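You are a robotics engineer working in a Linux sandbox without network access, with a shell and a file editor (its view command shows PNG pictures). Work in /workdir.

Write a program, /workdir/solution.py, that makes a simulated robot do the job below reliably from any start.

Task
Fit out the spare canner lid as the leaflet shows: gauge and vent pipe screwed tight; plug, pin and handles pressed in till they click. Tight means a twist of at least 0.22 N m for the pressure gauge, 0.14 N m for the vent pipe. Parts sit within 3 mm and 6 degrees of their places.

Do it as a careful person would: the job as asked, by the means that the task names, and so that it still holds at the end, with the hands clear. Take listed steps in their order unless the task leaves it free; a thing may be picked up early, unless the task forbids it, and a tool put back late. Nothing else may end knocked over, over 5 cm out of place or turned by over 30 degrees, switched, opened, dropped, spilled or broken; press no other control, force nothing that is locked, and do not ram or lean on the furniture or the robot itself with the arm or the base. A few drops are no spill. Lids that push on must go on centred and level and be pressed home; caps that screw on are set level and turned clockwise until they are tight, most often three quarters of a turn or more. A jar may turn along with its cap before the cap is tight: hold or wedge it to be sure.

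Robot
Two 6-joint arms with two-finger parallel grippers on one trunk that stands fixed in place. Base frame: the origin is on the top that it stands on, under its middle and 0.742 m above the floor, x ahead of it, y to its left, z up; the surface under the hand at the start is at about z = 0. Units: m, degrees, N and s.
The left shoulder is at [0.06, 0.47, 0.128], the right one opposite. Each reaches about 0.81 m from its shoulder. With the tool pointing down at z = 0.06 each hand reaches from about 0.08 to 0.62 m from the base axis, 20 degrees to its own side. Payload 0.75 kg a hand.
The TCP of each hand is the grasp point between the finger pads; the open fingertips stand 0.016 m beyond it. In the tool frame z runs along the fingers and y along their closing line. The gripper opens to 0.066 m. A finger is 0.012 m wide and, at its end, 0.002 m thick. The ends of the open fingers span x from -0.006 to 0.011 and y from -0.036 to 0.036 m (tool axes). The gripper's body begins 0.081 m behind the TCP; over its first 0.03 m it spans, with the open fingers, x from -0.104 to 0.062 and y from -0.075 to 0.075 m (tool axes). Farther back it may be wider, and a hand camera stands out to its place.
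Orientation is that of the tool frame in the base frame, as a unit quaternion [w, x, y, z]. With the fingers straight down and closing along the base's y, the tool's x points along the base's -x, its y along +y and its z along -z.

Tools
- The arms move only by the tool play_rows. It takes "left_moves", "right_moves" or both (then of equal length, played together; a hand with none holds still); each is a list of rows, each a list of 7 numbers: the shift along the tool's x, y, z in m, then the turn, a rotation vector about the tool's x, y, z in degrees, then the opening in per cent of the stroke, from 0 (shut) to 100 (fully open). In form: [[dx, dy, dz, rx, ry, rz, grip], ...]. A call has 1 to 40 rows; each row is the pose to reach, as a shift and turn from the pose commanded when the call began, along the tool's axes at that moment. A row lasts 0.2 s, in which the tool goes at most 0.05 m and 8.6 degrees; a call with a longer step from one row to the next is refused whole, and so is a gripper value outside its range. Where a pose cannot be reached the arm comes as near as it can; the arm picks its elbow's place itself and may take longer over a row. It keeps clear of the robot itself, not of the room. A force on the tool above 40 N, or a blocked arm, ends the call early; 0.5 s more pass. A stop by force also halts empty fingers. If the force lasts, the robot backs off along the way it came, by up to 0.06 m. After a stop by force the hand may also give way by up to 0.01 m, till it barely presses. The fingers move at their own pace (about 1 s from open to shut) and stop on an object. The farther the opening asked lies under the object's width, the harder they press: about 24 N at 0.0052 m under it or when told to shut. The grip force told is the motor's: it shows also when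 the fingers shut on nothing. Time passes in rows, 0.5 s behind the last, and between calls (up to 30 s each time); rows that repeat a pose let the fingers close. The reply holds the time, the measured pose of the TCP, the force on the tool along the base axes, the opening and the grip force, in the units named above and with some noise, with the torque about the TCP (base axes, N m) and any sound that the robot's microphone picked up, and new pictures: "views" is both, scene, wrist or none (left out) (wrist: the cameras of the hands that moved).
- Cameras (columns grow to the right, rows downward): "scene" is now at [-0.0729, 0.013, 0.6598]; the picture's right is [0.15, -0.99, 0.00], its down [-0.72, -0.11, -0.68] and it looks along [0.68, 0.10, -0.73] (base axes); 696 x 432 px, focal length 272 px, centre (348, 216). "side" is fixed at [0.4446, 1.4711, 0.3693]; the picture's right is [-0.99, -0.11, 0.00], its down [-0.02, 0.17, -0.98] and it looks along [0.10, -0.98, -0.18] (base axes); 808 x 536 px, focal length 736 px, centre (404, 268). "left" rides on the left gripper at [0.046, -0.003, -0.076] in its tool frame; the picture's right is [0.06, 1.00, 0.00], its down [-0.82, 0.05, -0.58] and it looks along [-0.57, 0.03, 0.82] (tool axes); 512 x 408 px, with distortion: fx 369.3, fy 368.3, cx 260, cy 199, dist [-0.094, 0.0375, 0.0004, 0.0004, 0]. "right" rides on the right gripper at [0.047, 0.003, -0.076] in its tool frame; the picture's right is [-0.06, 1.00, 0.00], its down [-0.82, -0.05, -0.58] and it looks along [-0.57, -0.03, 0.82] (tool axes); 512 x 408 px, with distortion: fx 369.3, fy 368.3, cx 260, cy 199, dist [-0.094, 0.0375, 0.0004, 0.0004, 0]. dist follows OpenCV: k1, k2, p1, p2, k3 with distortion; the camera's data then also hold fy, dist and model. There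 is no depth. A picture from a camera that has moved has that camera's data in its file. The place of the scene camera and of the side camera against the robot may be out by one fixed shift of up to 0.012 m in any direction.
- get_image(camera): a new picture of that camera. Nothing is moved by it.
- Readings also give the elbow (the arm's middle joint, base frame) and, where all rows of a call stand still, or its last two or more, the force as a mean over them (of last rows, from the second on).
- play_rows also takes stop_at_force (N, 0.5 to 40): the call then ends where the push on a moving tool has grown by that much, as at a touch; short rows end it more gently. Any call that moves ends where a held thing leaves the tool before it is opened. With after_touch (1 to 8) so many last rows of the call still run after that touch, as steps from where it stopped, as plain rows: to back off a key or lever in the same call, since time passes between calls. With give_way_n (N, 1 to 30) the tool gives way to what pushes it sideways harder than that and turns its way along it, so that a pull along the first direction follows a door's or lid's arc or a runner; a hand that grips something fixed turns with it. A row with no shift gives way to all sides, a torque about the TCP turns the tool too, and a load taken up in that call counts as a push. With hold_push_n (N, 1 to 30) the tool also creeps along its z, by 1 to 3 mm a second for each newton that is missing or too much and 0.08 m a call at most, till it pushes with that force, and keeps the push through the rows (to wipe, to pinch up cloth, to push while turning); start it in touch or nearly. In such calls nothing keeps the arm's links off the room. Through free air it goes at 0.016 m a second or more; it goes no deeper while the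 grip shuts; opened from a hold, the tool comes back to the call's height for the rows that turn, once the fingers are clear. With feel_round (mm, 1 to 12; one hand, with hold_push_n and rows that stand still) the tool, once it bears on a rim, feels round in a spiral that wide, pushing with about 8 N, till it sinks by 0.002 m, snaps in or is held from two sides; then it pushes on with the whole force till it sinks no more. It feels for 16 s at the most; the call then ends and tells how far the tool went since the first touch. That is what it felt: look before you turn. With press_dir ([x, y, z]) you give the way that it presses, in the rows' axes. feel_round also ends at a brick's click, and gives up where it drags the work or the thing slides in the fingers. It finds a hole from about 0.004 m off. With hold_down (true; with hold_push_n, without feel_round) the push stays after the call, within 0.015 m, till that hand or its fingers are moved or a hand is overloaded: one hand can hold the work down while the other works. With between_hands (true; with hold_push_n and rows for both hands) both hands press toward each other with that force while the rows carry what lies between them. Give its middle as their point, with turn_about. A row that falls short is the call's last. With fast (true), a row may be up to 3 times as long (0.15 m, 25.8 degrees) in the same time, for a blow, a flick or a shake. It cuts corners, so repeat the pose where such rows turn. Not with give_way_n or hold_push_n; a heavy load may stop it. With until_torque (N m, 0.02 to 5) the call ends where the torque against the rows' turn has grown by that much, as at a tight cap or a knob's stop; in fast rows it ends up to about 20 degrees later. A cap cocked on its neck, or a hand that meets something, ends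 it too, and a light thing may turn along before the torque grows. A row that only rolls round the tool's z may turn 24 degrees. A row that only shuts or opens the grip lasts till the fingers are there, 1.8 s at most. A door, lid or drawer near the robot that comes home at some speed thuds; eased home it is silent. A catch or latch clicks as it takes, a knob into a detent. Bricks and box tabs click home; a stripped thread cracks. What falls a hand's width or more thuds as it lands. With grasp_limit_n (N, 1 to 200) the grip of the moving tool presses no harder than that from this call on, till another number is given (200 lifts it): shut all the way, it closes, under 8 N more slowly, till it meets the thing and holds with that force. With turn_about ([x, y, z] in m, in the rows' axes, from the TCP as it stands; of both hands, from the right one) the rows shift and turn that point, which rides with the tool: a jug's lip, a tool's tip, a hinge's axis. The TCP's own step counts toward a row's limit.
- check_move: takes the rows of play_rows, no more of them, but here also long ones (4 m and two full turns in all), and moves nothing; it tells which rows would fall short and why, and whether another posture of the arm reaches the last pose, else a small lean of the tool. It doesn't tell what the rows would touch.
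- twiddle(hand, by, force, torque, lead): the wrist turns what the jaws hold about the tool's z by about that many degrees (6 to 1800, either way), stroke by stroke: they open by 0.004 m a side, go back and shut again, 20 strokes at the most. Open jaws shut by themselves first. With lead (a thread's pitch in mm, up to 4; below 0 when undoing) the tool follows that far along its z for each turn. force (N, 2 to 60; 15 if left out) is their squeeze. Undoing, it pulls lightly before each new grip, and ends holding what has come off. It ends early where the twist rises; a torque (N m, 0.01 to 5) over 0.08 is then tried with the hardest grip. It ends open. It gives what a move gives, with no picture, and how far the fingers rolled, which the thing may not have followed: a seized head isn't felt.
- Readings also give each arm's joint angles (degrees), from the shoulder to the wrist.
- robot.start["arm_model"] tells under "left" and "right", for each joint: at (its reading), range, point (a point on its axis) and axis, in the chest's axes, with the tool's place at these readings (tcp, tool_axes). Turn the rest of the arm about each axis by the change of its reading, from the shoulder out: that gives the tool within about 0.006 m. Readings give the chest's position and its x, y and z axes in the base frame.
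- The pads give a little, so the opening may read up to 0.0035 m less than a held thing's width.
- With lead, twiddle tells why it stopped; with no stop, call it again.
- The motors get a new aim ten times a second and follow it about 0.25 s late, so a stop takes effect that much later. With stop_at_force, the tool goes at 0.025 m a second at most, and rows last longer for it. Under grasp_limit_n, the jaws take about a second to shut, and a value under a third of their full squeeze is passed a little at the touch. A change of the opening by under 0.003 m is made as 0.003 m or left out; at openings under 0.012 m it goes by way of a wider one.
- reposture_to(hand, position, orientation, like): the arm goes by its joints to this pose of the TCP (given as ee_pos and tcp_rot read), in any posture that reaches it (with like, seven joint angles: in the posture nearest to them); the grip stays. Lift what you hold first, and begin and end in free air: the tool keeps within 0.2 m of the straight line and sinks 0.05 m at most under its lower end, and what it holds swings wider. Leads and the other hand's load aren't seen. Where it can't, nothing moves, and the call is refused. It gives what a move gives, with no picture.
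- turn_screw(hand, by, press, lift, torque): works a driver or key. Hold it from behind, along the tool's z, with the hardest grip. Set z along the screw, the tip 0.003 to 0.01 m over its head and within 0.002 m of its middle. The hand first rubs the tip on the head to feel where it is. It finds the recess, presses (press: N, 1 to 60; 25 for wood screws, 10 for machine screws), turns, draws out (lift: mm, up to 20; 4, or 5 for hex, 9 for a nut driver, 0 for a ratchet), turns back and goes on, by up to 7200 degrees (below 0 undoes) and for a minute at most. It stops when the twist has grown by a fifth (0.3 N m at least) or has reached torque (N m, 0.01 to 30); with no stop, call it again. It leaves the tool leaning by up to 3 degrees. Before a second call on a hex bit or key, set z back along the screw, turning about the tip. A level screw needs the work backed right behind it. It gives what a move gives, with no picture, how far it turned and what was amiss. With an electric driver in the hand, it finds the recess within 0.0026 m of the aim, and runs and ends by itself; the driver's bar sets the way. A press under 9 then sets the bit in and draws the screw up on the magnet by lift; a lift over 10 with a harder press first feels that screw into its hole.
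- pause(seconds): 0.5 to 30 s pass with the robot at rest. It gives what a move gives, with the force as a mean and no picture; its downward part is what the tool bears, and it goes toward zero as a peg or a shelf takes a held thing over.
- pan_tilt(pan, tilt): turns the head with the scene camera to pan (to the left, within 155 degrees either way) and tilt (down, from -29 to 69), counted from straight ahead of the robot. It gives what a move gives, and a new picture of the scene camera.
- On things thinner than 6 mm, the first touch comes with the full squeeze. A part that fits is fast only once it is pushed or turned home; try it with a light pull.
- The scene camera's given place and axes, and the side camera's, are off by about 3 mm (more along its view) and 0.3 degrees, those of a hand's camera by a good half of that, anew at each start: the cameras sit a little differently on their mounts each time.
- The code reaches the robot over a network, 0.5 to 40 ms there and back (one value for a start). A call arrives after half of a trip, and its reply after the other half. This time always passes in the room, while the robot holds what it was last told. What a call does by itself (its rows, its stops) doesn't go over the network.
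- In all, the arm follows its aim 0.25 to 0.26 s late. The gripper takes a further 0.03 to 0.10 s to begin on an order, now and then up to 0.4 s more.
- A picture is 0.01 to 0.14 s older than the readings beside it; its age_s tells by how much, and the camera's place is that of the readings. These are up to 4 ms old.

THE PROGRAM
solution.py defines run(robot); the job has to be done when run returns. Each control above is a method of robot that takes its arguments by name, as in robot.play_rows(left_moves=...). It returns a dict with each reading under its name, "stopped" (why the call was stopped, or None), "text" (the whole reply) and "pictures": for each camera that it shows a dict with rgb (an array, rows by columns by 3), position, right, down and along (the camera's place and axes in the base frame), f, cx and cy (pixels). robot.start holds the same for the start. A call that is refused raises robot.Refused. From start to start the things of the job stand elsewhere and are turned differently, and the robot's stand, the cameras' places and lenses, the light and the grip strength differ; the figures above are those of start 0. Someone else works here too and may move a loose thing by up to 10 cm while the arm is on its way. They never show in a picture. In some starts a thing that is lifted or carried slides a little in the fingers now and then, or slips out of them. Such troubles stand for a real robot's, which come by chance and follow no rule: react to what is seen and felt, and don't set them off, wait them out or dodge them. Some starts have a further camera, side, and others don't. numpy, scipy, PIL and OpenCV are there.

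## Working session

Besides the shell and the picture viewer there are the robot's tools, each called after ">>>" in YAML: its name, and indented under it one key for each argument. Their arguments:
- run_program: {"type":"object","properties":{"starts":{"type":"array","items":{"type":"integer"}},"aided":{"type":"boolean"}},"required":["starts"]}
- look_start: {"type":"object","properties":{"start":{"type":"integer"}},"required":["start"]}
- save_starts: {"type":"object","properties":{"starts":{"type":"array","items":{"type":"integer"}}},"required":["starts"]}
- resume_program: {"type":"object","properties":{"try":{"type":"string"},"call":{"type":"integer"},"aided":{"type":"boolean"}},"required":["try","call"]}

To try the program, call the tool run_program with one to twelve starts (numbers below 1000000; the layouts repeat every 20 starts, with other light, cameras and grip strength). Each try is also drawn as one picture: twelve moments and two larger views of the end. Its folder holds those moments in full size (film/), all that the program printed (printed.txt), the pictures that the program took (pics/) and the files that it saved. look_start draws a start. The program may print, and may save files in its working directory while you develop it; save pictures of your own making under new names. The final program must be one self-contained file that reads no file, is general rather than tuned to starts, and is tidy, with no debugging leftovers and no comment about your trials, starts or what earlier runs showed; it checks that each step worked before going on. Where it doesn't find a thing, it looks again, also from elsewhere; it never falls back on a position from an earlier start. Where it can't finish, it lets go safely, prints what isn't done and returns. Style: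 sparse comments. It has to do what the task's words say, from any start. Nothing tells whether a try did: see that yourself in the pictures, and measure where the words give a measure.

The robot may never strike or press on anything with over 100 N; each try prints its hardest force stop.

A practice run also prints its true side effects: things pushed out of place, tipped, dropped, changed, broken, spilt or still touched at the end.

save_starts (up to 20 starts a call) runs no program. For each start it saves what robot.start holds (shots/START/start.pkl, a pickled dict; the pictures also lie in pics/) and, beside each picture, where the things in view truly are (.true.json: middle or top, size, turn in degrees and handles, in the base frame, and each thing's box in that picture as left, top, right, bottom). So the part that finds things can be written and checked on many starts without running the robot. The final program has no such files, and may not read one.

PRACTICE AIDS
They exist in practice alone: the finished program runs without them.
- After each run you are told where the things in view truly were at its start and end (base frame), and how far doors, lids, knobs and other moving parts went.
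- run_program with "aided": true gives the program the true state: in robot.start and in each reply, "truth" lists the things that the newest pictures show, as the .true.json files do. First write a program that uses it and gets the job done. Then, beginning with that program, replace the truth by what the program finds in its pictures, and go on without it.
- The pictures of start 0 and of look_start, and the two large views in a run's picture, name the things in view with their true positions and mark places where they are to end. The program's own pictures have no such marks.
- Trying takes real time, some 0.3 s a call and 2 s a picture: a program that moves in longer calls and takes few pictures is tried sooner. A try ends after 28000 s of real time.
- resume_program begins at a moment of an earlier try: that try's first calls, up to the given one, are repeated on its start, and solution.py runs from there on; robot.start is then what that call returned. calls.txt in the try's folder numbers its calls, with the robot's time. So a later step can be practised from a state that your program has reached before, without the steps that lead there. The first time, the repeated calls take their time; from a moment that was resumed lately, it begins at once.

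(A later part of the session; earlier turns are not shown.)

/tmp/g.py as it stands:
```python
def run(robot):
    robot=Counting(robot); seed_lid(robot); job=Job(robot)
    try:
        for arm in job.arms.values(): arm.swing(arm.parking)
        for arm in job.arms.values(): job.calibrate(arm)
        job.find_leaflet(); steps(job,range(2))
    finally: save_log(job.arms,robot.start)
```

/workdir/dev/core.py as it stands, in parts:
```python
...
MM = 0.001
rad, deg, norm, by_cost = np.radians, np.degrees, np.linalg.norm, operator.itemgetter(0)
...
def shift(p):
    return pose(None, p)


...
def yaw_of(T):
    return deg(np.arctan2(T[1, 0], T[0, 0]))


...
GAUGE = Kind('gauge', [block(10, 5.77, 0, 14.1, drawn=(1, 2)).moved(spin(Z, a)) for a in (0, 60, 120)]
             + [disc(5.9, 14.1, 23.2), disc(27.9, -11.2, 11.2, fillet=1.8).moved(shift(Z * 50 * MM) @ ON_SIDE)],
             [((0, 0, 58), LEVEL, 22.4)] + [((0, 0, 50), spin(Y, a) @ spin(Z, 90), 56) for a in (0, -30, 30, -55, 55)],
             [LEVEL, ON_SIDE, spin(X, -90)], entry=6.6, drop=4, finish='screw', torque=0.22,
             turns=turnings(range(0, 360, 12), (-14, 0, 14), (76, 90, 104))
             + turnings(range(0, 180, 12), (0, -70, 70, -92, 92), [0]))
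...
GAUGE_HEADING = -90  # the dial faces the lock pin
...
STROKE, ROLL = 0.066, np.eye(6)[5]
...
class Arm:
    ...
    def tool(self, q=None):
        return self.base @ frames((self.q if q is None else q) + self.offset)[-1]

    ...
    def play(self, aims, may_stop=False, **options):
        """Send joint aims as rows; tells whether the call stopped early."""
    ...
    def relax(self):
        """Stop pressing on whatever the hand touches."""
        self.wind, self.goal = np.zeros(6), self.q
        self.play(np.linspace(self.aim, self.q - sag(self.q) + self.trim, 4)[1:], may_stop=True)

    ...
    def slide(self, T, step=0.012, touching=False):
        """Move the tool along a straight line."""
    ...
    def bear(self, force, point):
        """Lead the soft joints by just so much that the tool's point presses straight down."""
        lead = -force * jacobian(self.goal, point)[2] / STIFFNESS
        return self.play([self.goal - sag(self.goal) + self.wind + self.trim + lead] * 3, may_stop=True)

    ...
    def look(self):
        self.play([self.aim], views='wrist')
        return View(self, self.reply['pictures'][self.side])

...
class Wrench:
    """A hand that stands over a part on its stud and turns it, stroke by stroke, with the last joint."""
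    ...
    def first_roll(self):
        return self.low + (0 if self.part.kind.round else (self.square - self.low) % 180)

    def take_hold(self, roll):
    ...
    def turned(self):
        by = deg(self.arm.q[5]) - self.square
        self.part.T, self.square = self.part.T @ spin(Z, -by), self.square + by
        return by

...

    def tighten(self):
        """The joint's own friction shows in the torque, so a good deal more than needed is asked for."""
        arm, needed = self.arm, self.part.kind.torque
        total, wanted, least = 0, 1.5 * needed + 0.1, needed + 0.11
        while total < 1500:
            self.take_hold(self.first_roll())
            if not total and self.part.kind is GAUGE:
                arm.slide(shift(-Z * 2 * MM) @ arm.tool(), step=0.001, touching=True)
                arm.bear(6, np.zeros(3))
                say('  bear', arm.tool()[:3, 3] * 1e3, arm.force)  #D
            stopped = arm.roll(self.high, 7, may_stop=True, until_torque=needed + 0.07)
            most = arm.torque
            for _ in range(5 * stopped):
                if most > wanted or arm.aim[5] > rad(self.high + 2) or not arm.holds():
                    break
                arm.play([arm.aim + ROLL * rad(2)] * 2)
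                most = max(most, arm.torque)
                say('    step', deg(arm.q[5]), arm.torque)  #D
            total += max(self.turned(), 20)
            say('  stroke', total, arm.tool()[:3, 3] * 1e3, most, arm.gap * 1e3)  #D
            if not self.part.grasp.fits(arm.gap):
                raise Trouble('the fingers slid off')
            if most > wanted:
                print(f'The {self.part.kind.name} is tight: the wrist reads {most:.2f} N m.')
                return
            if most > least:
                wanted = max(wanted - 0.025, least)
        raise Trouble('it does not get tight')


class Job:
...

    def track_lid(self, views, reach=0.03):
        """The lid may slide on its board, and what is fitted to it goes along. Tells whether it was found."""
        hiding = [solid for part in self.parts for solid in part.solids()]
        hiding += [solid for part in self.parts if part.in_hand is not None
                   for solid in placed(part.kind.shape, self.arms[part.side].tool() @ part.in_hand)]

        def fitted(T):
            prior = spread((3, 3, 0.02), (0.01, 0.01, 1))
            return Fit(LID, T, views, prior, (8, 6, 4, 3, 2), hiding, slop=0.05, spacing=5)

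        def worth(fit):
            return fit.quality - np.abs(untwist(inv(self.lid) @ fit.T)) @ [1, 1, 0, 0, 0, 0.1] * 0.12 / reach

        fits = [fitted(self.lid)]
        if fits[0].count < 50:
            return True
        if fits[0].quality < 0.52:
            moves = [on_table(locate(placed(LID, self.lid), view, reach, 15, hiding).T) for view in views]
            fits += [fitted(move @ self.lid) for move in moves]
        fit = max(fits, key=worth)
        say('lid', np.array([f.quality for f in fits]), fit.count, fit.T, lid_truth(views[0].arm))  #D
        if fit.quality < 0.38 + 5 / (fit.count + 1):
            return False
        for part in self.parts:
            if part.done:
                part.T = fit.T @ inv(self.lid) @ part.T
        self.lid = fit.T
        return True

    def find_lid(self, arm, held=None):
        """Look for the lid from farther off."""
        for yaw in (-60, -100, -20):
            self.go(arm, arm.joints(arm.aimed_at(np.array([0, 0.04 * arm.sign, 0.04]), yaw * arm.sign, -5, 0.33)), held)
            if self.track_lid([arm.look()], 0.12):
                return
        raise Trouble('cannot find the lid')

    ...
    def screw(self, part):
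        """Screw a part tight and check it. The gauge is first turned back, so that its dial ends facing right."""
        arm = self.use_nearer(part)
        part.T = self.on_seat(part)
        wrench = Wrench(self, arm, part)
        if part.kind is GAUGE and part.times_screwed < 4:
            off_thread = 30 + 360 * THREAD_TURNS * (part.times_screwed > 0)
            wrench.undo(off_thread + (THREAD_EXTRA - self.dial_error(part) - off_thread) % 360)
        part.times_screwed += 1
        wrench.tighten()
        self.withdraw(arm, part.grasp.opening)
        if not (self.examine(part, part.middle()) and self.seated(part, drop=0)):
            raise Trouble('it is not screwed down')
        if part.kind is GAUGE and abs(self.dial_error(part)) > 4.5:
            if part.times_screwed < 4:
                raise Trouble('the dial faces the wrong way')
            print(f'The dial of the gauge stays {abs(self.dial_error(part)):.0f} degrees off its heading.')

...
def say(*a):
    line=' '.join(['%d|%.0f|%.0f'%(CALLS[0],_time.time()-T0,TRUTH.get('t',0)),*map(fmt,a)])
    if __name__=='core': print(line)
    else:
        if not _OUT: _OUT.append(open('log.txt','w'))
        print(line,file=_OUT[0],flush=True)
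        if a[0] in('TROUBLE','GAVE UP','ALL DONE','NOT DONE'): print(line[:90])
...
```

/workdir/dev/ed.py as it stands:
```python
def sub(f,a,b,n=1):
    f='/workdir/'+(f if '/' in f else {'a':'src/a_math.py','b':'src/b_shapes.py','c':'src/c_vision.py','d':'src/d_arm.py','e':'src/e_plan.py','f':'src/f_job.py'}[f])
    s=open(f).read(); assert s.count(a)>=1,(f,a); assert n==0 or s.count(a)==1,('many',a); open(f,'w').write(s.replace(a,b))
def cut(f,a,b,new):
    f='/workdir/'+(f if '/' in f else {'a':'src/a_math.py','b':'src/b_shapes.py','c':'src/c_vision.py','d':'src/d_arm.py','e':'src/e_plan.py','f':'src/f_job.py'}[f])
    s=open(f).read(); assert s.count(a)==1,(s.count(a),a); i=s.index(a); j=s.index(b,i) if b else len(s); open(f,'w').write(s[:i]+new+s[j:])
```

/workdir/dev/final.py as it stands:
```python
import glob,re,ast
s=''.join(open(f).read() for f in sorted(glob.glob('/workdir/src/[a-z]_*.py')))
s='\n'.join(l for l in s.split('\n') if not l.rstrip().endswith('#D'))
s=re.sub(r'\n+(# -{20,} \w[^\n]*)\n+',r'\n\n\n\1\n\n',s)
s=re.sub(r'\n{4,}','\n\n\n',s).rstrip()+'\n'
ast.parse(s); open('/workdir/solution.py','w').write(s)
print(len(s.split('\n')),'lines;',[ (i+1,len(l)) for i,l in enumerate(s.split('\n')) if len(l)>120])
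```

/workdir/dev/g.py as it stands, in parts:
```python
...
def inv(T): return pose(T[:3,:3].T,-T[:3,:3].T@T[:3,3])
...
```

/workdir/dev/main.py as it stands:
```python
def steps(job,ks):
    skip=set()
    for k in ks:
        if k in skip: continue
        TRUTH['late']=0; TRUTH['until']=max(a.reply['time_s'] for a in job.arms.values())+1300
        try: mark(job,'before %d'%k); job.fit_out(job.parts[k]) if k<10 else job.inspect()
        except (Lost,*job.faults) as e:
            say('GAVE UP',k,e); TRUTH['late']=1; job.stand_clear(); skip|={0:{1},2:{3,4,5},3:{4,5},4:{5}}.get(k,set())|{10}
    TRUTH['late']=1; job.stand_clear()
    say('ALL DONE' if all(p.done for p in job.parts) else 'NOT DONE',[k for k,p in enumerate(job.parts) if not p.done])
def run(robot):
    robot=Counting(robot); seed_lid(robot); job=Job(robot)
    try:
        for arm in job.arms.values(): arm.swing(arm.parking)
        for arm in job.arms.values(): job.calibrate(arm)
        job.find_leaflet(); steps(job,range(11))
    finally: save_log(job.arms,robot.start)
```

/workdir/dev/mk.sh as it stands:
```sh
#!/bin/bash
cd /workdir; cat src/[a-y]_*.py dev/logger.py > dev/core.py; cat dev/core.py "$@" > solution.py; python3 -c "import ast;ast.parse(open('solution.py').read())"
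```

>>> run_program:
  starts: [146,147,148,149,150,151,152,153,154,155]
  aided: true

```text
start 146: the program ran to its end; ended at 961 s after 377 calls; force stops 0; side effects: none; picture: runs/052_start146/film.png
truly, at the start (base frame, m): gauge washer middle [0.445, -0.315, 0.022], turned -90.0 degrees; regulator weight middle [0.22, 0.348, 0.037], turned -127.0 degrees; weight ring middle [0.37, 0.23, 0.024], turned -90.0 degrees; weight ring middle [0.37, 0.315, 0.024], turned -90.0 degrees; pressure gauge middle [0.388, -0.386, 0.018], turned 48.0 degrees; vent pipe middle [0.24, 0.212, 0.026], turned -98.0 degrees; safety plug middle [0.503, -0.312, 0.022], turned -156.0 degrees; lock pin middle [0.397, -0.234, 0.02], turned 171.0 degrees; lid handle middle [0.255, 0.255, 0.023], turned -90.0 degrees; lid handle middle [0.289, -0.381, 0.02], turned 156.0 degrees; spare canner lid middle [0.345, -0.005, 0.042], turned -90.0 degrees; canner board middle [0.355, -0.005, 0.016], turned -90.0 degrees; canner leaflet middle [0.636, 0.199, 0.133], turned -91.0 degrees
truly, at the end (base frame, m): gauge washer middle [0.348, -0.007, 0.058], turned -93.0 degrees; regulator weight middle [0.22, 0.348, 0.037], turned -127.0 degrees; weight ring middle [0.37, 0.23, 0.024], turned -90.0 degrees; weight ring middle [0.37, 0.315, 0.024], turned -90.0 degrees; pressure gauge middle [0.348, -0.007, 0.103], turned -91.0 degrees; vent pipe middle [0.242, 0.206, 0.026], turned -72.0 degrees; safety plug middle [0.503, -0.312, 0.022], turned -156.0 degrees; lock pin middle [0.396, -0.235, 0.019], turned -115.0 degrees; lid handle middle [0.255, 0.255, 0.023], turned -90.0 degrees; lid handle middle [0.289, -0.381, 0.02], turned 156.0 degrees
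The gauge needs another go: missed.
190|577|424 TROUBLE gauge missed
The gauge needs another go: cannot find the lid.
206|619|462 TROUBLE gauge cannot find the lid
The gauge needs another go: cannot find the lid.
219|663|499 TROUBLE gauge cannot find the lid
The gauge needs another go: cannot find the lid.
232|701|536 TROUBLE gauge cannot find the lid
The gauge needs another go: cannot find the lid.
245|738|574 TROUBLE gauge cannot find the lid
The gauge needs another go: cannot find the lid.
258|778|613 TROUBLE gauge cannot find the lid
The gauge needs another go: cannot find the lid.
271|816|650 TROUBLE gauge cannot find the lid
The gauge needs another go: cannot find the lid.
284|857|688 TROUBLE gauge cannot find the lid
The gauge needs another go: cannot find the lid.
297|895|726 TROUBLE gauge cannot find the lid
The gauge needs another go: cannot find the lid.
310|932|764 TROUBLE gauge cannot find the lid
The gauge needs another go: cannot find the lid.
323|970|802 TROUBLE gauge cannot find the lid
The gauge needs another go: cannot find the lid.
336|1008|840 TROUBLE gauge cannot find the lid
The gauge needs another go: cannot find the lid.
349|1049|878 TROUBLE gauge cannot find the lid
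The gauge needs another go: cannot find the lid.
362|1089|916 TROUBLE gauge cannot find the lid
The gauge needs another go: cannot find the lid.
375|1132|953 TROUBLE gauge cannot find the lid
376|1134|957 GAVE UP 1 could not fit the gauge: cannot find the lid
377|1138|961 NOT DONE [1, 2, 3, 4, 5, 6, 7, 8, 9]

start 147: the program ran to its end; ended at 1286 s after 506 calls; force stops 1, the hardest at 40 N; side effects: none; picture: runs/052_start147/film.png
truly, at the start (base frame, m): gauge washer middle [0.445, -0.315, 0.022], turned -90.0 degrees; regulator weight middle [0.276, 0.256, 0.037], turned 103.0 degrees; weight ring middle [0.37, 0.23, 0.024], turned -90.0 degrees; weight ring middle [0.37, 0.315, 0.024], turned -90.0 degrees; pressure gauge middle [0.449, -0.377, 0.02], turned -22.0 degrees; vent pipe middle [0.486, 0.397, 0.014], turned 66.0 degrees; safety plug middle [0.509, -0.297, 0.022], turned 135.0 degrees; lock pin middle [0.403, -0.207, 0.02], turned -18.0 degrees; lid handle middle [0.173, 0.308, 0.019], turned -138.0 degrees; lid handle middle [0.179, -0.278, 0.02], turned -119.0 degrees; spare canner lid middle [0.345, -0.005, 0.042], turned -90.0 degrees; canner board middle [0.355, -0.005, 0.016], turned -90.0 degrees; canner leaflet middle [0.627, 0.227, 0.133], turned -90.0 degrees
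truly, at the end (base frame, m): gauge washer middle [0.386, 0.013, 0.058], turned -41.0 degrees; regulator weight middle [0.285, 0.26, 0.037], turned 102.0 degrees; weight ring middle [0.379, 0.233, 0.024], turned -91.0 degrees; weight ring middle [0.38, 0.318, 0.024], turned -91.0 degrees; pressure gauge middle [0.386, 0.012, 0.103], turned 66.0 degrees; vent pipe middle [0.486, 0.397, 0.014], turned 66.0 degrees; safety plug middle [0.511, -0.296, 0.022], turned 134.0 degrees; lock pin middle [0.407, -0.204, 0.02], turned -19.0 degrees; lid handle middle [0.175, 0.311, 0.018], turned -134.0 degrees; lid handle middle [0.179, -0.274, 0.02], turned -115.0 degrees
The washer needs another go: stopped in row 12 (right hand): the held thing left the tool; the commanded pose is now the measured one.
63|315|202 TROUBLE washer stopped in row 12 (right hand): the held thing left the tool; th
The gauge needs another go: stopped in row 2 (right hand): the force on the tool passed its limit at 40 N (the readings are from after the stop); the commanded pose is now the measured one.
347|1186|840 TROUBLE gauge stopped in row 2 (right hand): the force on the tool passed its
The gauge needs another go: cannot find the lid.
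361|1225|878 TROUBLE gauge cannot find the lid
The gauge needs another go: cannot find the lid.
374|1261|914 TROUBLE gauge cannot find the lid
The gauge needs another go: cannot find the lid.
387|1297|951 TROUBLE gauge cannot find the lid
The gauge needs another go: cannot find the lid.
400|1332|988 TROUBLE gauge cannot find the lid
The gauge needs another go: cannot find the lid.
413|1365|1025 TROUBLE gauge cannot find the lid
The gauge needs another go: cannot find the lid.
426|1397|1062 TROUBLE gauge cannot find the lid
The gauge needs another go: cannot find the lid.
439|1428|1099 TROUBLE gauge cannot find the lid
The gauge needs another go: cannot find the lid.
452|1461|1135 TROUBLE gauge cannot find the lid
The gauge needs another go: cannot find the lid.
465|1495|1171 TROUBLE gauge cannot find the lid
The gauge needs another go: cannot find the lid.
478|1528|1208 TROUBLE gauge cannot find the lid
The gauge needs another go: cannot find the lid.
491|1560|1243 TROUBLE gauge cannot find the lid
The gauge needs another go: cannot find the lid.
504|1593|1278 TROUBLE gauge cannot find the lid
505|1595|1282 GAVE UP 1 could not fit the gauge: cannot find the lid
506|1598|1286 NOT DONE [1, 2, 3, 4, 5, 6, 7, 8, 9]

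start 148: the program ran to its end; ended at 1030 s after 494 calls; force stops 0; side effects: none; picture: runs/052_start148/film.png
truly, at the start (base frame, m): gauge washer middle [0.445, -0.315, 0.022], turned -90.0 degrees; regulator weight middle [0.468, 0.404, 0.015], turned -157.0 degrees; weight ring middle [0.37, 0.23, 0.024], turned -90.0 degrees; weight ring middle [0.37, 0.315, 0.024], turned -90.0 degrees; pressure gauge middle [0.541, -0.097, 0.016], turned -32.0 degrees; vent pipe middle [0.241, 0.214, 0.026], turned 107.0 degrees; safety plug middle [0.532, -0.241, 0.01], turned -45.0 degrees; lock pin middle [0.477, -0.358, 0.02], turned -141.0 degrees; lid handle middle [0.237, 0.387, 0.015], turned -135.0 degrees; lid handle middle [0.282, -0.379, 0.02], turned 176.0 degrees; spare canner lid middle [0.345, -0.005, 0.042], turned -90.0 degrees; canner board middle [0.355, -0.005, 0.016], turned -90.0 degrees; canner leaflet middle [0.636, 0.232, 0.133], turned -90.0 degrees
truly, at the end (base frame, m): gauge washer middle [0.347, -0.008, 0.058], turned -24.0 degrees; regulator weight middle [0.468, 0.404, 0.015], turned -157.0 degrees; weight ring middle [0.37, 0.23, 0.024], turned -90.0 degrees; weight ring middle [0.37, 0.315, 0.024], turned -90.0 degrees; pressure gauge middle [0.347, -0.008, 0.099], turned -53.0 degrees; vent pipe middle [0.241, 0.214, 0.026], turned 107.0 degrees; safety plug middle [0.532, -0.241, 0.01], turned -45.0 degrees; lock pin middle [0.477, -0.358, 0.02], turned -141.0 degrees; lid handle middle [0.237, 0.387, 0.015], turned -135.0 degrees; lid handle middle [0.282, -0.379, 0.02], turned 177.0 degrees
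The gauge is tight: the wrist reads 0.55 N m.
The gauge needs another go: the dial faces the wrong way.
227|644|508 TROUBLE gauge the dial faces the wrong way
The gauge is tight: the wrist reads 0.54 N m.
The gauge needs another go: the dial faces the wrong way.
357|941|766 TROUBLE gauge the dial faces the wrong way
The gauge is tight: the wrist reads 0.46 N m.
494|1242|1030 NOT DONE [2, 3, 4, 5, 6, 7, 8, 9]

start 149: the program ran to its end; ended at 1334 s after 706 calls; force stops 0; side effects: none; picture: runs/052_start149/film.png
truly, at the start (base frame, m): gauge washer middle [0.345, -0.315, 0.022], turned -90.0 degrees; regulator weight middle [0.192, 0.376, 0.031], turned 173.0 degrees; weight ring middle [0.27, 0.23, 0.024], turned -90.0 degrees; weight ring middle [0.27, 0.315, 0.024], turned -90.0 degrees; pressure gauge middle [0.357, -0.361, 0.023], turned -118.0 degrees; vent pipe middle [0.328, 0.343, 0.026], turned -160.0 degrees; safety plug middle [0.254, -0.272, 0.022], turned -38.0 degrees; lock pin middle [0.399, -0.224, 0.02], turned 92.0 degrees; lid handle middle [0.178, 0.254, 0.023], turned 46.0 degrees; lid handle middle [0.1, -0.251, 0.023], turned 57.0 degrees; spare canner lid middle [0.245, -0.005, 0.042], turned -90.0 degrees; canner board middle [0.255, -0.005, 0.016], turned -90.0 degrees; canner leaflet middle [0.525, 0.215, 0.133], turned -90.0 degrees
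truly, at the end (base frame, m): gauge washer middle [0.243, -0.01, 0.058], turned -109.0 degrees; regulator weight middle [0.192, 0.377, 0.031], turned 172.0 degrees; weight ring middle [0.27, 0.23, 0.024], turned -90.0 degrees; weight ring middle [0.27, 0.315, 0.024], turned -90.0 degrees; pressure gauge middle [0.244, -0.009, 0.099], turned -92.0 degrees; vent pipe middle [0.328, 0.343, 0.026], turned -160.0 degrees; safety plug middle [0.17, -0.31, 0.022], turned -49.0 degrees; lock pin middle [0.399, -0.224, 0.02], turned 92.0 degrees; lid handle middle [0.178, 0.254, 0.023], turned 46.0 degrees; lid handle middle [0.1, -0.251, 0.023], turned 57.0 degrees; canner leaflet middle [0.525, 0.215, 0.133], turned -90.0 degrees
The gauge is tight: the wrist reads 0.70 N m.
The gauge needs another go: the dial faces the wrong way.
298|740|491 TROUBLE gauge the dial faces the wrong way
The gauge is tight: the wrist reads 0.52 N m.
The gauge needs another go: the dial faces the wrong way.
434|1084|771 TROUBLE gauge the dial faces the wrong way
The gauge is tight: the wrist reads 0.50 N m.
The gauge needs another go: the dial faces the wrong way.
570|1407|1050 TROUBLE gauge the dial faces the wrong way
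The gauge is tight: the wrist reads 0.45 N m.
The dial of the gauge stays 178 degrees off its heading.
706|1713|1334 NOT DONE [2, 3, 4, 5, 6, 7, 8, 9]

start 150: the program ran to its end; ended at 1166 s after 434 calls; force stops 0; side effects: none; picture: runs/052_start150/film.png
truly, at the start (base frame, m): gauge washer middle [0.445, -0.365, 0.022], turned -90.0 degrees; regulator weight middle [0.284, 0.291, 0.037], turned 132.0 degrees; weight ring middle [0.37, 0.18, 0.024], turned -90.0 degrees; weight ring middle [0.37, 0.265, 0.024], turned -90.0 degrees; pressure gauge middle [0.406, -0.323, 0.023], turned -32.0 degrees; vent pipe middle [0.453, 0.262, 0.026], turned -171.0 degrees; safety plug middle [0.495, -0.383, 0.022], turned -143.0 degrees; lock pin middle [0.497, -0.272, 0.02], turned -144.0 degrees; lid handle middle [0.189, 0.171, 0.022], turned 67.0 degrees; lid handle middle [0.224, -0.365, 0.023], turned 57.0 degrees; spare canner lid middle [0.345, -0.055, 0.042], turned -90.0 degrees; canner board middle [0.355, -0.055, 0.016], turned -90.0 degrees; canner leaflet middle [0.633, 0.162, 0.133], turned -89.0 degrees
truly, at the end (base frame, m): gauge washer middle [0.355, -0.073, 0.058], turned -56.0 degrees; regulator weight middle [0.284, 0.291, 0.037], turned 132.0 degrees; weight ring middle [0.37, 0.18, 0.024], turned -90.0 degrees; weight ring middle [0.37, 0.265, 0.024], turned -90.0 degrees; pressure gauge middle [0.355, -0.073, 0.103], turned 128.0 degrees; vent pipe middle [0.451, 0.262, 0.025], turned 163.0 degrees; safety plug middle [0.495, -0.383, 0.022], turned -143.0 degrees; lock pin middle [0.496, -0.27, 0.02], turned 129.0 degrees; lid handle middle [0.189, 0.171, 0.022], turned 67.0 degrees; lid handle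 middle [0.224, -0.365, 0.023], turned 57.0 degrees
The gauge needs another go: missed.
151|599|431 TROUBLE gauge missed
The gauge needs another go: missed.
180|670|490 TROUBLE gauge missed
The gauge needs another go: cannot find the lid.
196|709|528 TROUBLE gauge cannot find the lid
The gauge needs another go: missed.
226|778|598 TROUBLE gauge missed
The gauge needs another go: cannot find the lid.
242|824|641 TROUBLE gauge cannot find the lid
The gauge needs another go: cannot find the lid.
255|867|680 TROUBLE gauge cannot find the lid
The gauge needs another go: cannot find the lid.
268|903|718 TROUBLE gauge cannot find the lid
The gauge needs another go: cannot find the lid.
281|942|757 TROUBLE gauge cannot find the lid
The gauge needs another go: cannot find the lid.
294|980|796 TROUBLE gauge cannot find the lid
The gauge needs another go: cannot find the lid.
307|1020|834 TROUBLE gauge cannot find the lid
The gauge needs another go: cannot find the lid.
320|1061|873 TROUBLE gauge cannot find the lid
The gauge needs another go: cannot find the lid.
333|1103|910 TROUBLE gauge cannot find the lid
The gauge needs another go: missed.
367|1189|992 TROUBLE gauge missed
The gauge needs another go: missed.
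400|1273|1078 TROUBLE gauge missed
The gauge needs another go: missed.
430|1350|1157 TROUBLE gauge missed
433|1354|1162 GAVE UP 1 could not fit the gauge: missed
434|1357|1166 NOT DONE [1, 2, 3, 4, 5, 6, 7, 8, 9]

start 151: the program ran to its end; ended at 1186 s after 553 calls; force stops 0; side effects: none; picture: runs/052_start151/film.png
truly, at the start (base frame, m): gauge washer middle [0.445, -0.315, 0.022], turned -90.0 degrees; regulator weight middle [0.244, 0.402, 0.015], turned -179.0 degrees; weight ring middle [0.37, 0.23, 0.024], turned -90.0 degrees; weight ring middle [0.37, 0.315, 0.024], turned -90.0 degrees; pressure gauge middle [0.523, -0.137, 0.021], turned 63.0 degrees; vent pipe middle [0.482, 0.35, 0.026], turned 20.0 degrees; safety plug middle [0.411, -0.401, 0.01], turned -109.0 degrees; lock pin middle [0.467, -0.41, 0.007], turned -155.0 degrees; lid handle middle [0.255, 0.255, 0.023], turned -90.0 degrees; lid handle middle [0.2, -0.295, 0.023], turned -180.0 degrees; spare canner lid middle [0.345, -0.005, 0.042], turned -90.0 degrees; canner board middle [0.355, -0.005, 0.016], turned -90.0 degrees; canner leaflet middle [0.625, 0.215, 0.133], turned -90.0 degrees
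truly, at the end (base frame, m): gauge washer middle [0.345, -0.011, 0.058], turned -31.0 degrees; regulator weight middle [0.244, 0.402, 0.015], turned -179.0 degrees; weight ring middle [0.37, 0.23, 0.024], turned -90.0 degrees; weight ring middle [0.37, 0.315, 0.024], turned -90.0 degrees; pressure gauge middle [0.345, -0.01, 0.099], turned -55.0 degrees; vent pipe middle [0.485, 0.345, 0.026], turned -51.0 degrees; safety plug middle [0.411, -0.401, 0.01], turned -109.0 degrees; lock pin middle [0.467, -0.41, 0.007], turned -155.0 degrees; lid handle middle [0.255, 0.255, 0.023], turned -90.0 degrees; lid handle middle [0.2, -0.295, 0.023], turned -180.0 degrees
The gauge needs another go: something is in the way.
130|562|321 TROUBLE gauge something is in the way
The gauge is tight: the wrist reads 0.49 N m.
The gauge needs another go: the dial faces the wrong way.
260|937|625 TROUBLE gauge the dial faces the wrong way
The gauge is tight: the wrist reads 0.65 N m.
The gauge needs another go: the dial faces the wrong way.
398|1251|888 TROUBLE gauge the dial faces the wrong way
The gauge is tight: the wrist reads 0.50 N m.
553|1546|1186 NOT DONE [2, 3, 4, 5, 6, 7, 8, 9]

start 152: the program ran to its end; ended at 1112 s after 436 calls; force stops 0; side effects: none; picture: runs/052_start152/film.png
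truly, at the start (base frame, m): gauge washer middle [0.445, -0.315, 0.022], turned -90.0 degrees; regulator weight middle [0.474, 0.35, 0.037], turned 16.0 degrees; weight ring middle [0.37, 0.23, 0.024], turned -90.0 degrees; weight ring middle [0.37, 0.315, 0.024], turned -90.0 degrees; pressure gauge middle [0.546, -0.154, 0.011], turned 33.0 degrees; vent pipe middle [0.281, 0.331, 0.026], turned -65.0 degrees; safety plug middle [0.545, -0.226, 0.01], turned 113.0 degrees; lock pin middle [0.493, -0.405, 0.007], turned -19.0 degrees; lid handle middle [0.185, 0.259, 0.021], turned -111.0 degrees; lid handle middle [0.265, -0.291, 0.023], turned 165.0 degrees; spare canner lid middle [0.345, -0.005, 0.042], turned -90.0 degrees; canner board middle [0.355, -0.005, 0.016], turned -90.0 degrees; canner leaflet middle [0.632, 0.254, 0.133], turned -90.0 degrees
truly, at the end (base frame, m): gauge washer middle [0.344, -0.007, 0.058], turned -12.0 degrees; regulator weight middle [0.474, 0.35, 0.037], turned 16.0 degrees; weight ring middle [0.37, 0.23, 0.024], turned -90.0 degrees; weight ring middle [0.37, 0.315, 0.024], turned -90.0 degrees; pressure gauge middle [0.344, -0.007, 0.099], turned -92.0 degrees; vent pipe middle [0.28, 0.329, 0.025], turned -126.0 degrees; safety plug middle [0.545, -0.226, 0.01], turned 113.0 degrees; lock pin middle [0.493, -0.405, 0.007], turned -19.0 degrees; lid handle middle [0.184, 0.259, 0.021], turned -111.0 degrees; lid handle middle [0.265, -0.291, 0.023], turned 165.0 degrees
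The gauge is tight: the wrist reads 0.44 N m.
The gauge needs another go: cannot find the lid.
252|873|589 TROUBLE gauge cannot find the lid
The gauge needs another go: cannot find the lid.
265|909|625 TROUBLE gauge cannot find the lid
The gauge needs another go: cannot find the lid.
278|946|662 TROUBLE gauge cannot find the lid
The gauge needs another go: cannot find the lid.
291|984|700 TROUBLE gauge cannot find the lid
The gauge needs another go: cannot find the lid.
304|1021|736 TROUBLE gauge cannot find the lid
The gauge needs another go: cannot find the lid.
317|1061|774 TROUBLE gauge cannot find the lid
The gauge needs another go: cannot find the lid.
330|1101|810 TROUBLE gauge cannot find the lid
The gauge needs another go: cannot find the lid.
343|1141|847 TROUBLE gauge cannot find the lid
The gauge needs another go: cannot find the lid.
356|1179|883 TROUBLE gauge cannot find the lid
The gauge needs another go: cannot find the lid.
369|1213|920 TROUBLE gauge cannot find the lid
The gauge needs another go: cannot find the lid.
382|1249|957 TROUBLE gauge cannot find the lid
The gauge needs another go: cannot find the lid.
395|1285|993 TROUBLE gauge cannot find the lid
The gauge needs another go: cannot find the lid.
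408|1320|1030 TROUBLE gauge cannot find the lid
The gauge needs another go: cannot find the lid.
421|1355|1067 TROUBLE gauge cannot find the lid
The gauge needs another go: cannot find the lid.
434|1389|1103 TROUBLE gauge cannot find the lid
435|1391|1107 GAVE UP 1 could not fit the gauge: cannot find the lid
436|1394|1112 NOT DONE [1, 2, 3, 4, 5, 6, 7, 8, 9]

start 153: the program ran to its end; ended at 611 s after 248 calls; force stops 0; side effects: none; picture: runs/052_start153/film.png
truly, at the start (base frame, m): gauge washer middle [0.445, -0.315, 0.022], turned -90.0 degrees; regulator weight middle [0.485, 0.278, 0.037], turned -50.0 degrees; weight ring middle [0.37, 0.23, 0.024], turned -90.0 degrees; weight ring middle [0.37, 0.315, 0.024], turned -90.0 degrees; pressure gauge middle [0.533, -0.099, 0.018], turned 82.0 degrees; vent pipe middle [0.301, 0.415, 0.014], turned -116.0 degrees; safety plug middle [0.532, -0.308, 0.009], turned -114.0 degrees; lock pin middle [0.445, -0.35, 0.02], turned -168.0 degrees; lid handle middle [0.281, 0.259, 0.023], turned -26.0 degrees; lid handle middle [0.298, -0.296, 0.023], turned 153.0 degrees; spare canner lid middle [0.345, -0.005, 0.042], turned -90.0 degrees; canner board middle [0.355, -0.005, 0.016], turned -90.0 degrees; canner leaflet middle [0.633, 0.178, 0.133], turned -90.0 degrees
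truly, at the end (base frame, m): gauge washer middle [0.344, -0.006, 0.058], turned -89.0 degrees; regulator weight middle [0.485, 0.278, 0.037], turned -50.0 degrees; weight ring middle [0.37, 0.23, 0.024], turned -90.0 degrees; weight ring middle [0.37, 0.315, 0.024], turned -90.0 degrees; pressure gauge middle [0.345, -0.005, 0.099], turned -90.0 degrees; vent pipe middle [0.301, 0.415, 0.014], turned -116.0 degrees; safety plug middle [0.532, -0.308, 0.009], turned -114.0 degrees; lock pin middle [0.444, -0.348, 0.02], turned 119.0 degrees; lid handle middle [0.281, 0.259, 0.023], turned -26.0 degrees; lid handle middle [0.298, -0.296, 0.023], turned 153.0 degrees
The gauge is tight: the wrist reads 0.50 N m.
248|885|611 NOT DONE [2, 3, 4, 5, 6, 7, 8, 9]

start 154: the program ran to its end; ended at 725 s after 339 calls; force stops 0; side effects: none; picture: runs/052_start154/film.png
truly, at the start (base frame, m): gauge washer middle [0.345, -0.315, 0.022], turned -90.0 degrees; regulator weight middle [0.187, 0.391, 0.015], turned 0.0 degrees; weight ring middle [0.27, 0.23, 0.024], turned -90.0 degrees; weight ring middle [0.27, 0.315, 0.024], turned -90.0 degrees; pressure gauge middle [0.293, -0.376, 0.02], turned 93.0 degrees; vent pipe middle [0.355, 0.23, 0.032], turned -90.0 degrees; safety plug middle [0.395, -0.263, 0.022], turned -121.0 degrees; lock pin middle [0.425, -0.244, 0.013], turned -51.0 degrees; lid handle middle [0.098, 0.276, 0.023], turned -177.0 degrees; lid handle middle [0.12, -0.249, 0.023], turned 16.0 degrees; spare canner lid middle [0.245, -0.005, 0.042], turned -90.0 degrees; canner board middle [0.255, -0.005, 0.016], turned -90.0 degrees; canner leaflet middle [0.533, 0.195, 0.133], turned -88.0 degrees
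truly, at the end (base frame, m): gauge washer middle [0.25, -0.016, 0.058], turned 133.0 degrees; regulator weight middle [0.187, 0.391, 0.015], turned 0.0 degrees; weight ring middle [0.27, 0.23, 0.024], turned -90.0 degrees; weight ring middle [0.27, 0.315, 0.024], turned -90.0 degrees; pressure gauge middle [0.25, -0.016, 0.099], turned -98.0 degrees; vent pipe middle [0.355, 0.23, 0.032], turned -90.0 degrees; safety plug middle [0.395, -0.263, 0.022], turned -121.0 degrees; lock pin middle [0.425, -0.244, 0.013], turned -51.0 degrees; lid handle middle [0.098, 0.276, 0.023], turned -177.0 degrees; lid handle middle [0.12, -0.249, 0.023], turned 16.0 degrees; canner leaflet middle [0.533, 0.195, 0.133], turned -88.0 degrees
The gauge needs another go: missed.
201|600|422 TROUBLE gauge missed
The gauge is tight: the wrist reads 0.48 N m.
339|954|725 NOT DONE [2, 3, 4, 5, 6, 7, 8, 9]

start 155: the program ran to its end; ended at 687 s after 301 calls; force stops 0; side effects: none; picture: runs/052_start155/film.png
truly, at the start (base frame, m): gauge washer middle [0.445, -0.315, 0.022], turned -90.0 degrees; regulator weight middle [0.486, 0.376, 0.031], turned 63.0 degrees; weight ring middle [0.37, 0.23, 0.024], turned -90.0 degrees; weight ring middle [0.37, 0.315, 0.024], turned -90.0 degrees; pressure gauge middle [0.406, -0.23, 0.023], turned 40.0 degrees; vent pipe middle [0.267, 0.345, 0.026], turned 133.0 degrees; safety plug middle [0.395, -0.381, 0.01], turned -144.0 degrees; lock pin middle [0.436, -0.361, 0.02], turned -92.0 degrees; lid handle middle [0.451, 0.267, 0.023], turned -87.0 degrees; lid handle middle [0.183, -0.324, 0.017], turned 0.0 degrees; spare canner lid middle [0.345, -0.005, 0.042], turned -90.0 degrees; canner board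 middle [0.355, -0.005, 0.016], turned -90.0 degrees; canner leaflet middle [0.638, 0.211, 0.133], turned -90.0 degrees
truly, at the end (base frame, m): regulator weight middle [0.486, 0.376, 0.031], turned 64.0 degrees; weight ring middle [0.37, 0.23, 0.024], turned -90.0 degrees; weight ring middle [0.37, 0.315, 0.024], turned -90.0 degrees; pressure gauge middle [0.349, -0.01, 0.099], turned -71.0 degrees; vent pipe middle [0.267, 0.345, 0.026], turned 133.0 degrees; safety plug middle [0.395, -0.381, 0.01], turned -144.0 degrees; lock pin middle [0.436, -0.361, 0.02], turned -92.0 degrees; lid handle middle [0.451, 0.267, 0.023], turned -88.0 degrees; lid handle middle [0.182, -0.324, 0.017], turned 0.0 degrees
The gauge needs another go: missed.
162|504|399 TROUBLE gauge missed
The gauge is tight: the wrist reads 0.50 N m.
301|845|686 NOT DONE [2, 3, 4, 5, 6, 7, 8, 9]
```

```bash
cd /workdir; for s in 146 148 149; do echo "== $s"; awk '/MARK before 1$/,0' runs/052_start$s/log.txt | grep -v "suspect\|settled\| to \|step" | awk '/ window/{c++} c>=1 || /examine|lid|dial/' | cut -c1-190 | head -26; done
```

```text
== 146
102|304|253 examine gauge 3 (0.77) (43.76 -381.73 18.49) true-est (-0.76 0.73 -0.49) tilt 101/100.9 yaw 49.0
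102|304|253 dial 1 0.62 0.00 71.700966
102|304|253 dial 1 0.50 0.00 92.095924
170|547|388 lid (0.65) 710 [-0.6 -0.7 -0.0 0.0 -0.0 0.0] true (0 0) 0
170|547|388 examine gauge 3 (0.65) (0.19 -0.25 102.04) true-est (-0.19 0.25 0.96) tilt 0/0.2 yaw -136.0
170|547|388 dial -1 0.48 0.09 204.40767
170|547|388 dial 1 0.34 0.00 109.955345
170|547|388 window -168 168
190|577|424 TROUBLE gauge missed
200|595|443 lid (0.24 0.10 0.29 0.29) 688 [2.6 -2.7 -0.0 0.0 -0.0 -0.4] true (3 -2) 41
202|602|448 lid (0.26 0.21) 331 [2.6 -2.7 -0.0 0.0 -0.0 -0.8] true (3 -2) 41
204|611|454 lid (0.18 0.23) 266 [1.3 -1.8 -0.0 0.0 -0.0 0.3] true (3 -2) 41
206|619|462 lid (0.29 0.13) 262 [2.1 -2.5 -0.0 0.0 -0.0 -0.8] true (3 -2) 41
206|619|462 TROUBLE gauge cannot find the lid
213|638|481 lid (0.14 0.07 0.10 0.27) 512 [2.9 -2.9 -0.0 0.0 -0.0 -12.0] true (3 -2) 41
215|646|486 lid (0.26 0.21) 331 [2.5 -2.6 -0.0 0.0 -0.0 -0.6] true (3 -2) 41
217|655|492 lid (0.17 0.20) 275 [0.5 -1.4 -0.0 0.0 -0.0 -0.2] true (3 -2) 41
219|663|499 lid (0.29 0.14) 258 [1.9 -2.5 -0.0 0.0 -0.0 -0.9] true (3 -2) 41
219|663|499 TROUBLE gauge cannot find the lid
226|679|518 lid (0.17 0.07 0.07 0.28) 513 [2.9 -2.6 -0.0 0.0 -0.0 -12.4] true (3 -2) 41
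228|686|524 lid (0.27 0.21) 331 [2.3 -2.6 -0.0 0.0 -0.0 -0.7] true (3 -2) 41
230|693|529 lid (0.17 0.23) 269 [0.4 -1.3 -0.0 0.0 -0.0 -0.0] true (3 -2) 41
232|701|536 lid (0.28 0.15) 267 [1.5 -2.2 -0.0 0.0 -0.0 -0.8] true (3 -2) 41
232|701|536 TROUBLE gauge cannot find the lid
239|717|556 lid (0.16 0.06 0.09 0.27) 529 [3.0 -2.6 -0.0 0.0 -0.0 -12.6] true (3 -2) 41
241|723|562 lid (0.27 0.19) 328 [2.3 -2.7 -0.0 0.0 -0.0 -0.7] true (3 -2) 41
== 148
98|376|253 examine gauge 3 (0.73) (196.05 -92.43 14.70) true-est (-0.05 0.43 1.30) tilt 82/82.2 yaw -32.0
98|376|253 dial 1 0.75 0.00 65.49399
98|376|253 dial 1 0.48 0.00 43.138336
128|437|311 lid (0.65) 603 [0.2 -0.6 0.0 0.0 0.0 0.0] true (0 0) 0
128|438|311 examine gauge 3 (0.74) (0.56 -0.04 103.14) true-est (-0.56 0.04 -0.14) tilt 0/0.3 yaw -136.0
128|438|311 dial 1 0.53 0.00 109.75286
128|438|311 window -168 168
156|475|357   bear (0.44 -0.44 124.17) (3.40 3.10 -0.10)
157|485|364   stroke 216.28 (1.75 -4.40 122.99) 0.10 21.40
165|501|381   stroke 396.23 (1.98 -3.12 122.96) 0.11 21.40
176|521|401   stroke 576.08 (1.94 -4.69 121.74) 0.10 21.40
183|541|417   stroke 756.99 (2.09 -2.74 122.21) 0.09 21.40
190|559|433   stroke 937.44 (2.27 -2.99 120.35) 0.09 21.40
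201|579|452   stroke 1117.75 (2.40 -1.83 118.39) 0.11 21.40
211|594|467   STOPPED stopped in row 5 (right hand): the torque grew by the amount asked; the commanded pose is now the measured one
213|598|469   stroke 1142.54 (3.10 -1.52 123.56) 0.55 21.40
221|616|486 lid (0.22 0.09 0.10 0.10) 750 [1.7 -1.9 0.0 0.0 0.0 -0.5] true (2 -2) 37
223|629|496 lid (0.28 0.20) 354 [2.1 -2.3 0.0 0.0 0.0 -0.6] true (2 -2) 37
225|635|501 lid (0.21 0.19) 279 [1.3 -1.9 0.0 0.0 0.0 0.3] true (2 -2) 37
227|643|508 lid (0.38 0.45) 236 [1.7 -2.7 0.0 0.0 0.0 13.9] true (2 -2) 37
227|644|508 examine gauge 3 (0.71) (2.06 -1.64 98.27) true-est (-0.06 -0.36 0.73) tilt 0/0.9 yaw -130.0
227|644|508 dial 1 0.67 0.00 109.81704
227|644|508 off [0.4 1.5 -1.1 -0.0 1.1 -144.5] 0.85
227|644|508 TROUBLE gauge the dial faces the wrong way
234|660|527 lid (0.18 0.13 0.26 0.10) 680 [2.5 -2.8 0.0 0.0 0.0 14.1] true (2 -2) 37
236|667|532 lid (0.28 0.43) 325 [2.0 -2.5 0.0 0.0 0.0 29.5] true (2 -2) 37
== 149
94|463|279 examine gauge 3 (0.65) (111.60 -357.07 22.68) true-est (0.40 1.07 0.32) tilt 90/90.9 yaw -118.0
94|463|279 dial 1 0.73 0.00 39.483017
94|463|279 dial 1 0.69 0.00 78.753685
233|568|356 lid (0.64) 719 [0.6 -0.3 0.0 0.0 -0.0 0.1] true (0 0) 0
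233|569|356 examine gauge 3 (0.75) (0.72 -0.04 102.89) true-est (-0.72 0.04 0.11) tilt 0/0.6 yaw -104.0
233|569|356 dial -1 0.39 0.05 122.2384
233|569|356 dial 1 0.42 0.00 114.70292
233|569|356 window -168 168
246|589|377   bear (0.59 -0.10 118.94) (-0.30 -2.20 10.50)
247|604|384   stroke 213.82 (0.80 0.03 117.40) 0.10 21.40
255|627|402   stroke 393.51 (0.43 -1.71 120.19) 0.11 21.40
262|649|418   stroke 572.98 (0.69 0.28 120.11) 0.11 21.40
268|671|434   stroke 753.45 (1.14 1.47 117.21) 0.12 21.40
276|693|451   stroke 933.12 (0.89 0.70 120.34) 0.12 21.40
287|718|471   STOPPED stopped in row 26 (right hand): the torque grew by the amount asked; the commanded pose is now the measured one
290|725|474   stroke 1103.04 (-0.17 1.69 118.74) 0.70 21.40
298|740|491 lid (0.65) 717 [0.2 -2.6 0.0 -0.0 -0.0 -0.1] true (0 -2) 0
298|740|491 examine gauge 3 (0.72) (0.61 -1.79 97.86) true-est (-0.61 -0.21 1.14) tilt 0/0.4 yaw -91.0
298|740|491 dial -1 0.61 0.05 77.35496
298|740|491 dial -1 0.32 0.02 84.41404
298|740|491 off [0.7 0.7 -1.5 -0.3 -0.3 89.2] 0.38
298|740|491 TROUBLE gauge the dial faces the wrong way
306|759|514 lid (0.63) 689 [-0.1 -2.4 0.0 -0.0 -0.0 -0.1] true (0 -2) 0
306|759|514 examine gauge 3 (0.69) (-0.14 -1.67 98.45) true-est (0.14 -0.33 0.55) tilt 0/0.3 yaw -91.0
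306|759|514 dial 1 0.32 0.02 85.837
306|759|514 dial -1 0.64 0.00 105.72983
```

View /workdir/runs/052_start146/film.png

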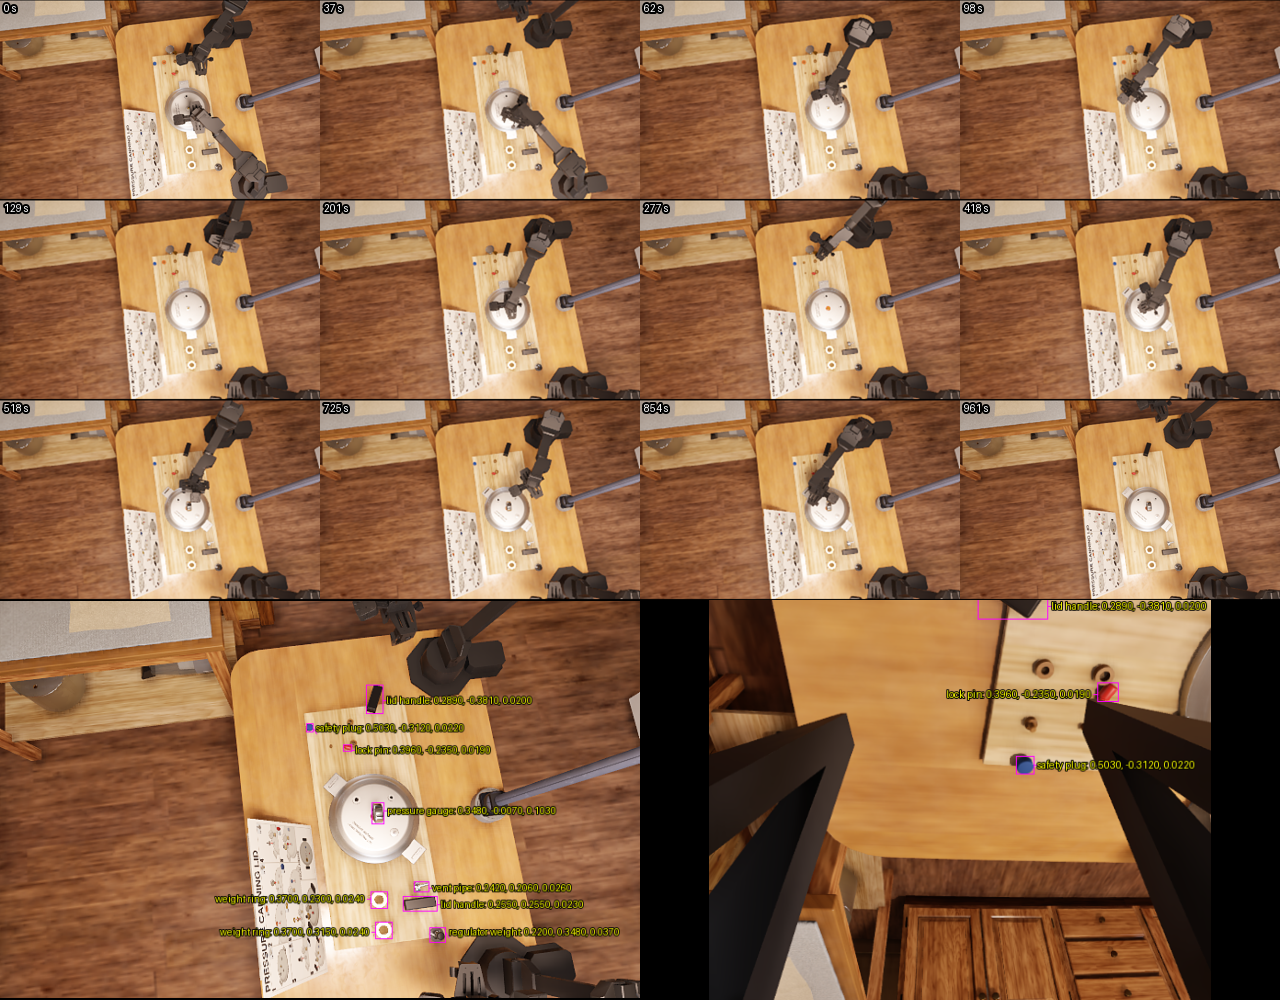

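```bash
cd /workdir; cp /tmp/src_048/*.py src/; PYTHONPATH=dev python3 - <<'E'
from ed import *
sub('b',"GAUGE_HEADING = -84  # whole turns and a few degrees later, the dial faces the lock pin\n",
"GAUGE_HEADING = -84  # whole turns and a few degrees later, the dial faces the lock pin\nTHREAD_LEAD_IN = 16  # degrees that a loose gauge turns before its thread catches\n")
sub('f',"""    def tighten(self):
""","""    def ease_back(self, by):
        \"\"\"Turn the part back by up to so many degrees, but only as long as it runs freely.\"\"\"
        arm = self.arm
        self.take_hold(self.low + by + (self.square - self.low - by) % 180)
        while deg(arm.q[5]) > self.square - by + 0.5 and deg(arm.aim[5]) > self.square - by - 3 and arm.torque > -0.22:
            arm.play([arm.aim - ROLL * rad(1)] * 2)
            say('    back', deg(arm.q[5]) - self.square, arm.torque)  #D
        arm.relax()
        self.turned()

    def tighten(self):
""")
sub('f',"""            self.take_hold(self.first_roll())
            stopped =""","""            self.take_hold(self.first_roll())
            if not total and self.part.kind is GAUGE:
                arm.slide(shift(-Z * 2 * MM) @ arm.tool(), step=0.001, touching=True)
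                arm.bear(6, np.zeros(3))
                say('  bear', arm.tool()[:3, 3] * 1e3, arm.force)  #D
            stopped =""")
sub('f',"""        Wrench(self, arm, part).tighten()
""","""        wrench = Wrench(self, arm, part)
        back = (GAUGE_HEADING + THREAD_LEAD_IN - yaw_of(inv(self.lid) @ part.T)) % 180
        if part.kind is GAUGE and back < 25:
            wrench.ease_back(back)
        wrench.tighten()
""")
sub('f',"def track_lid(self, views, reach=0.03):","def track_lid(self, views, reach=0.03, turn=15):")
sub('f',"view, reach, 15, hiding)","view, reach, turn, hiding)")
sub('f',"self.track_lid([arm.look()], 0.12)","self.track_lid([arm.look()], 0.12, 45)")
E
python3 dev/final.py; dev/mk.sh dev/main.py /tmp/g.py; rm -rf /tmp/src_053; cp -r src /tmp/src_053
```

```text
1847 lines; []
```

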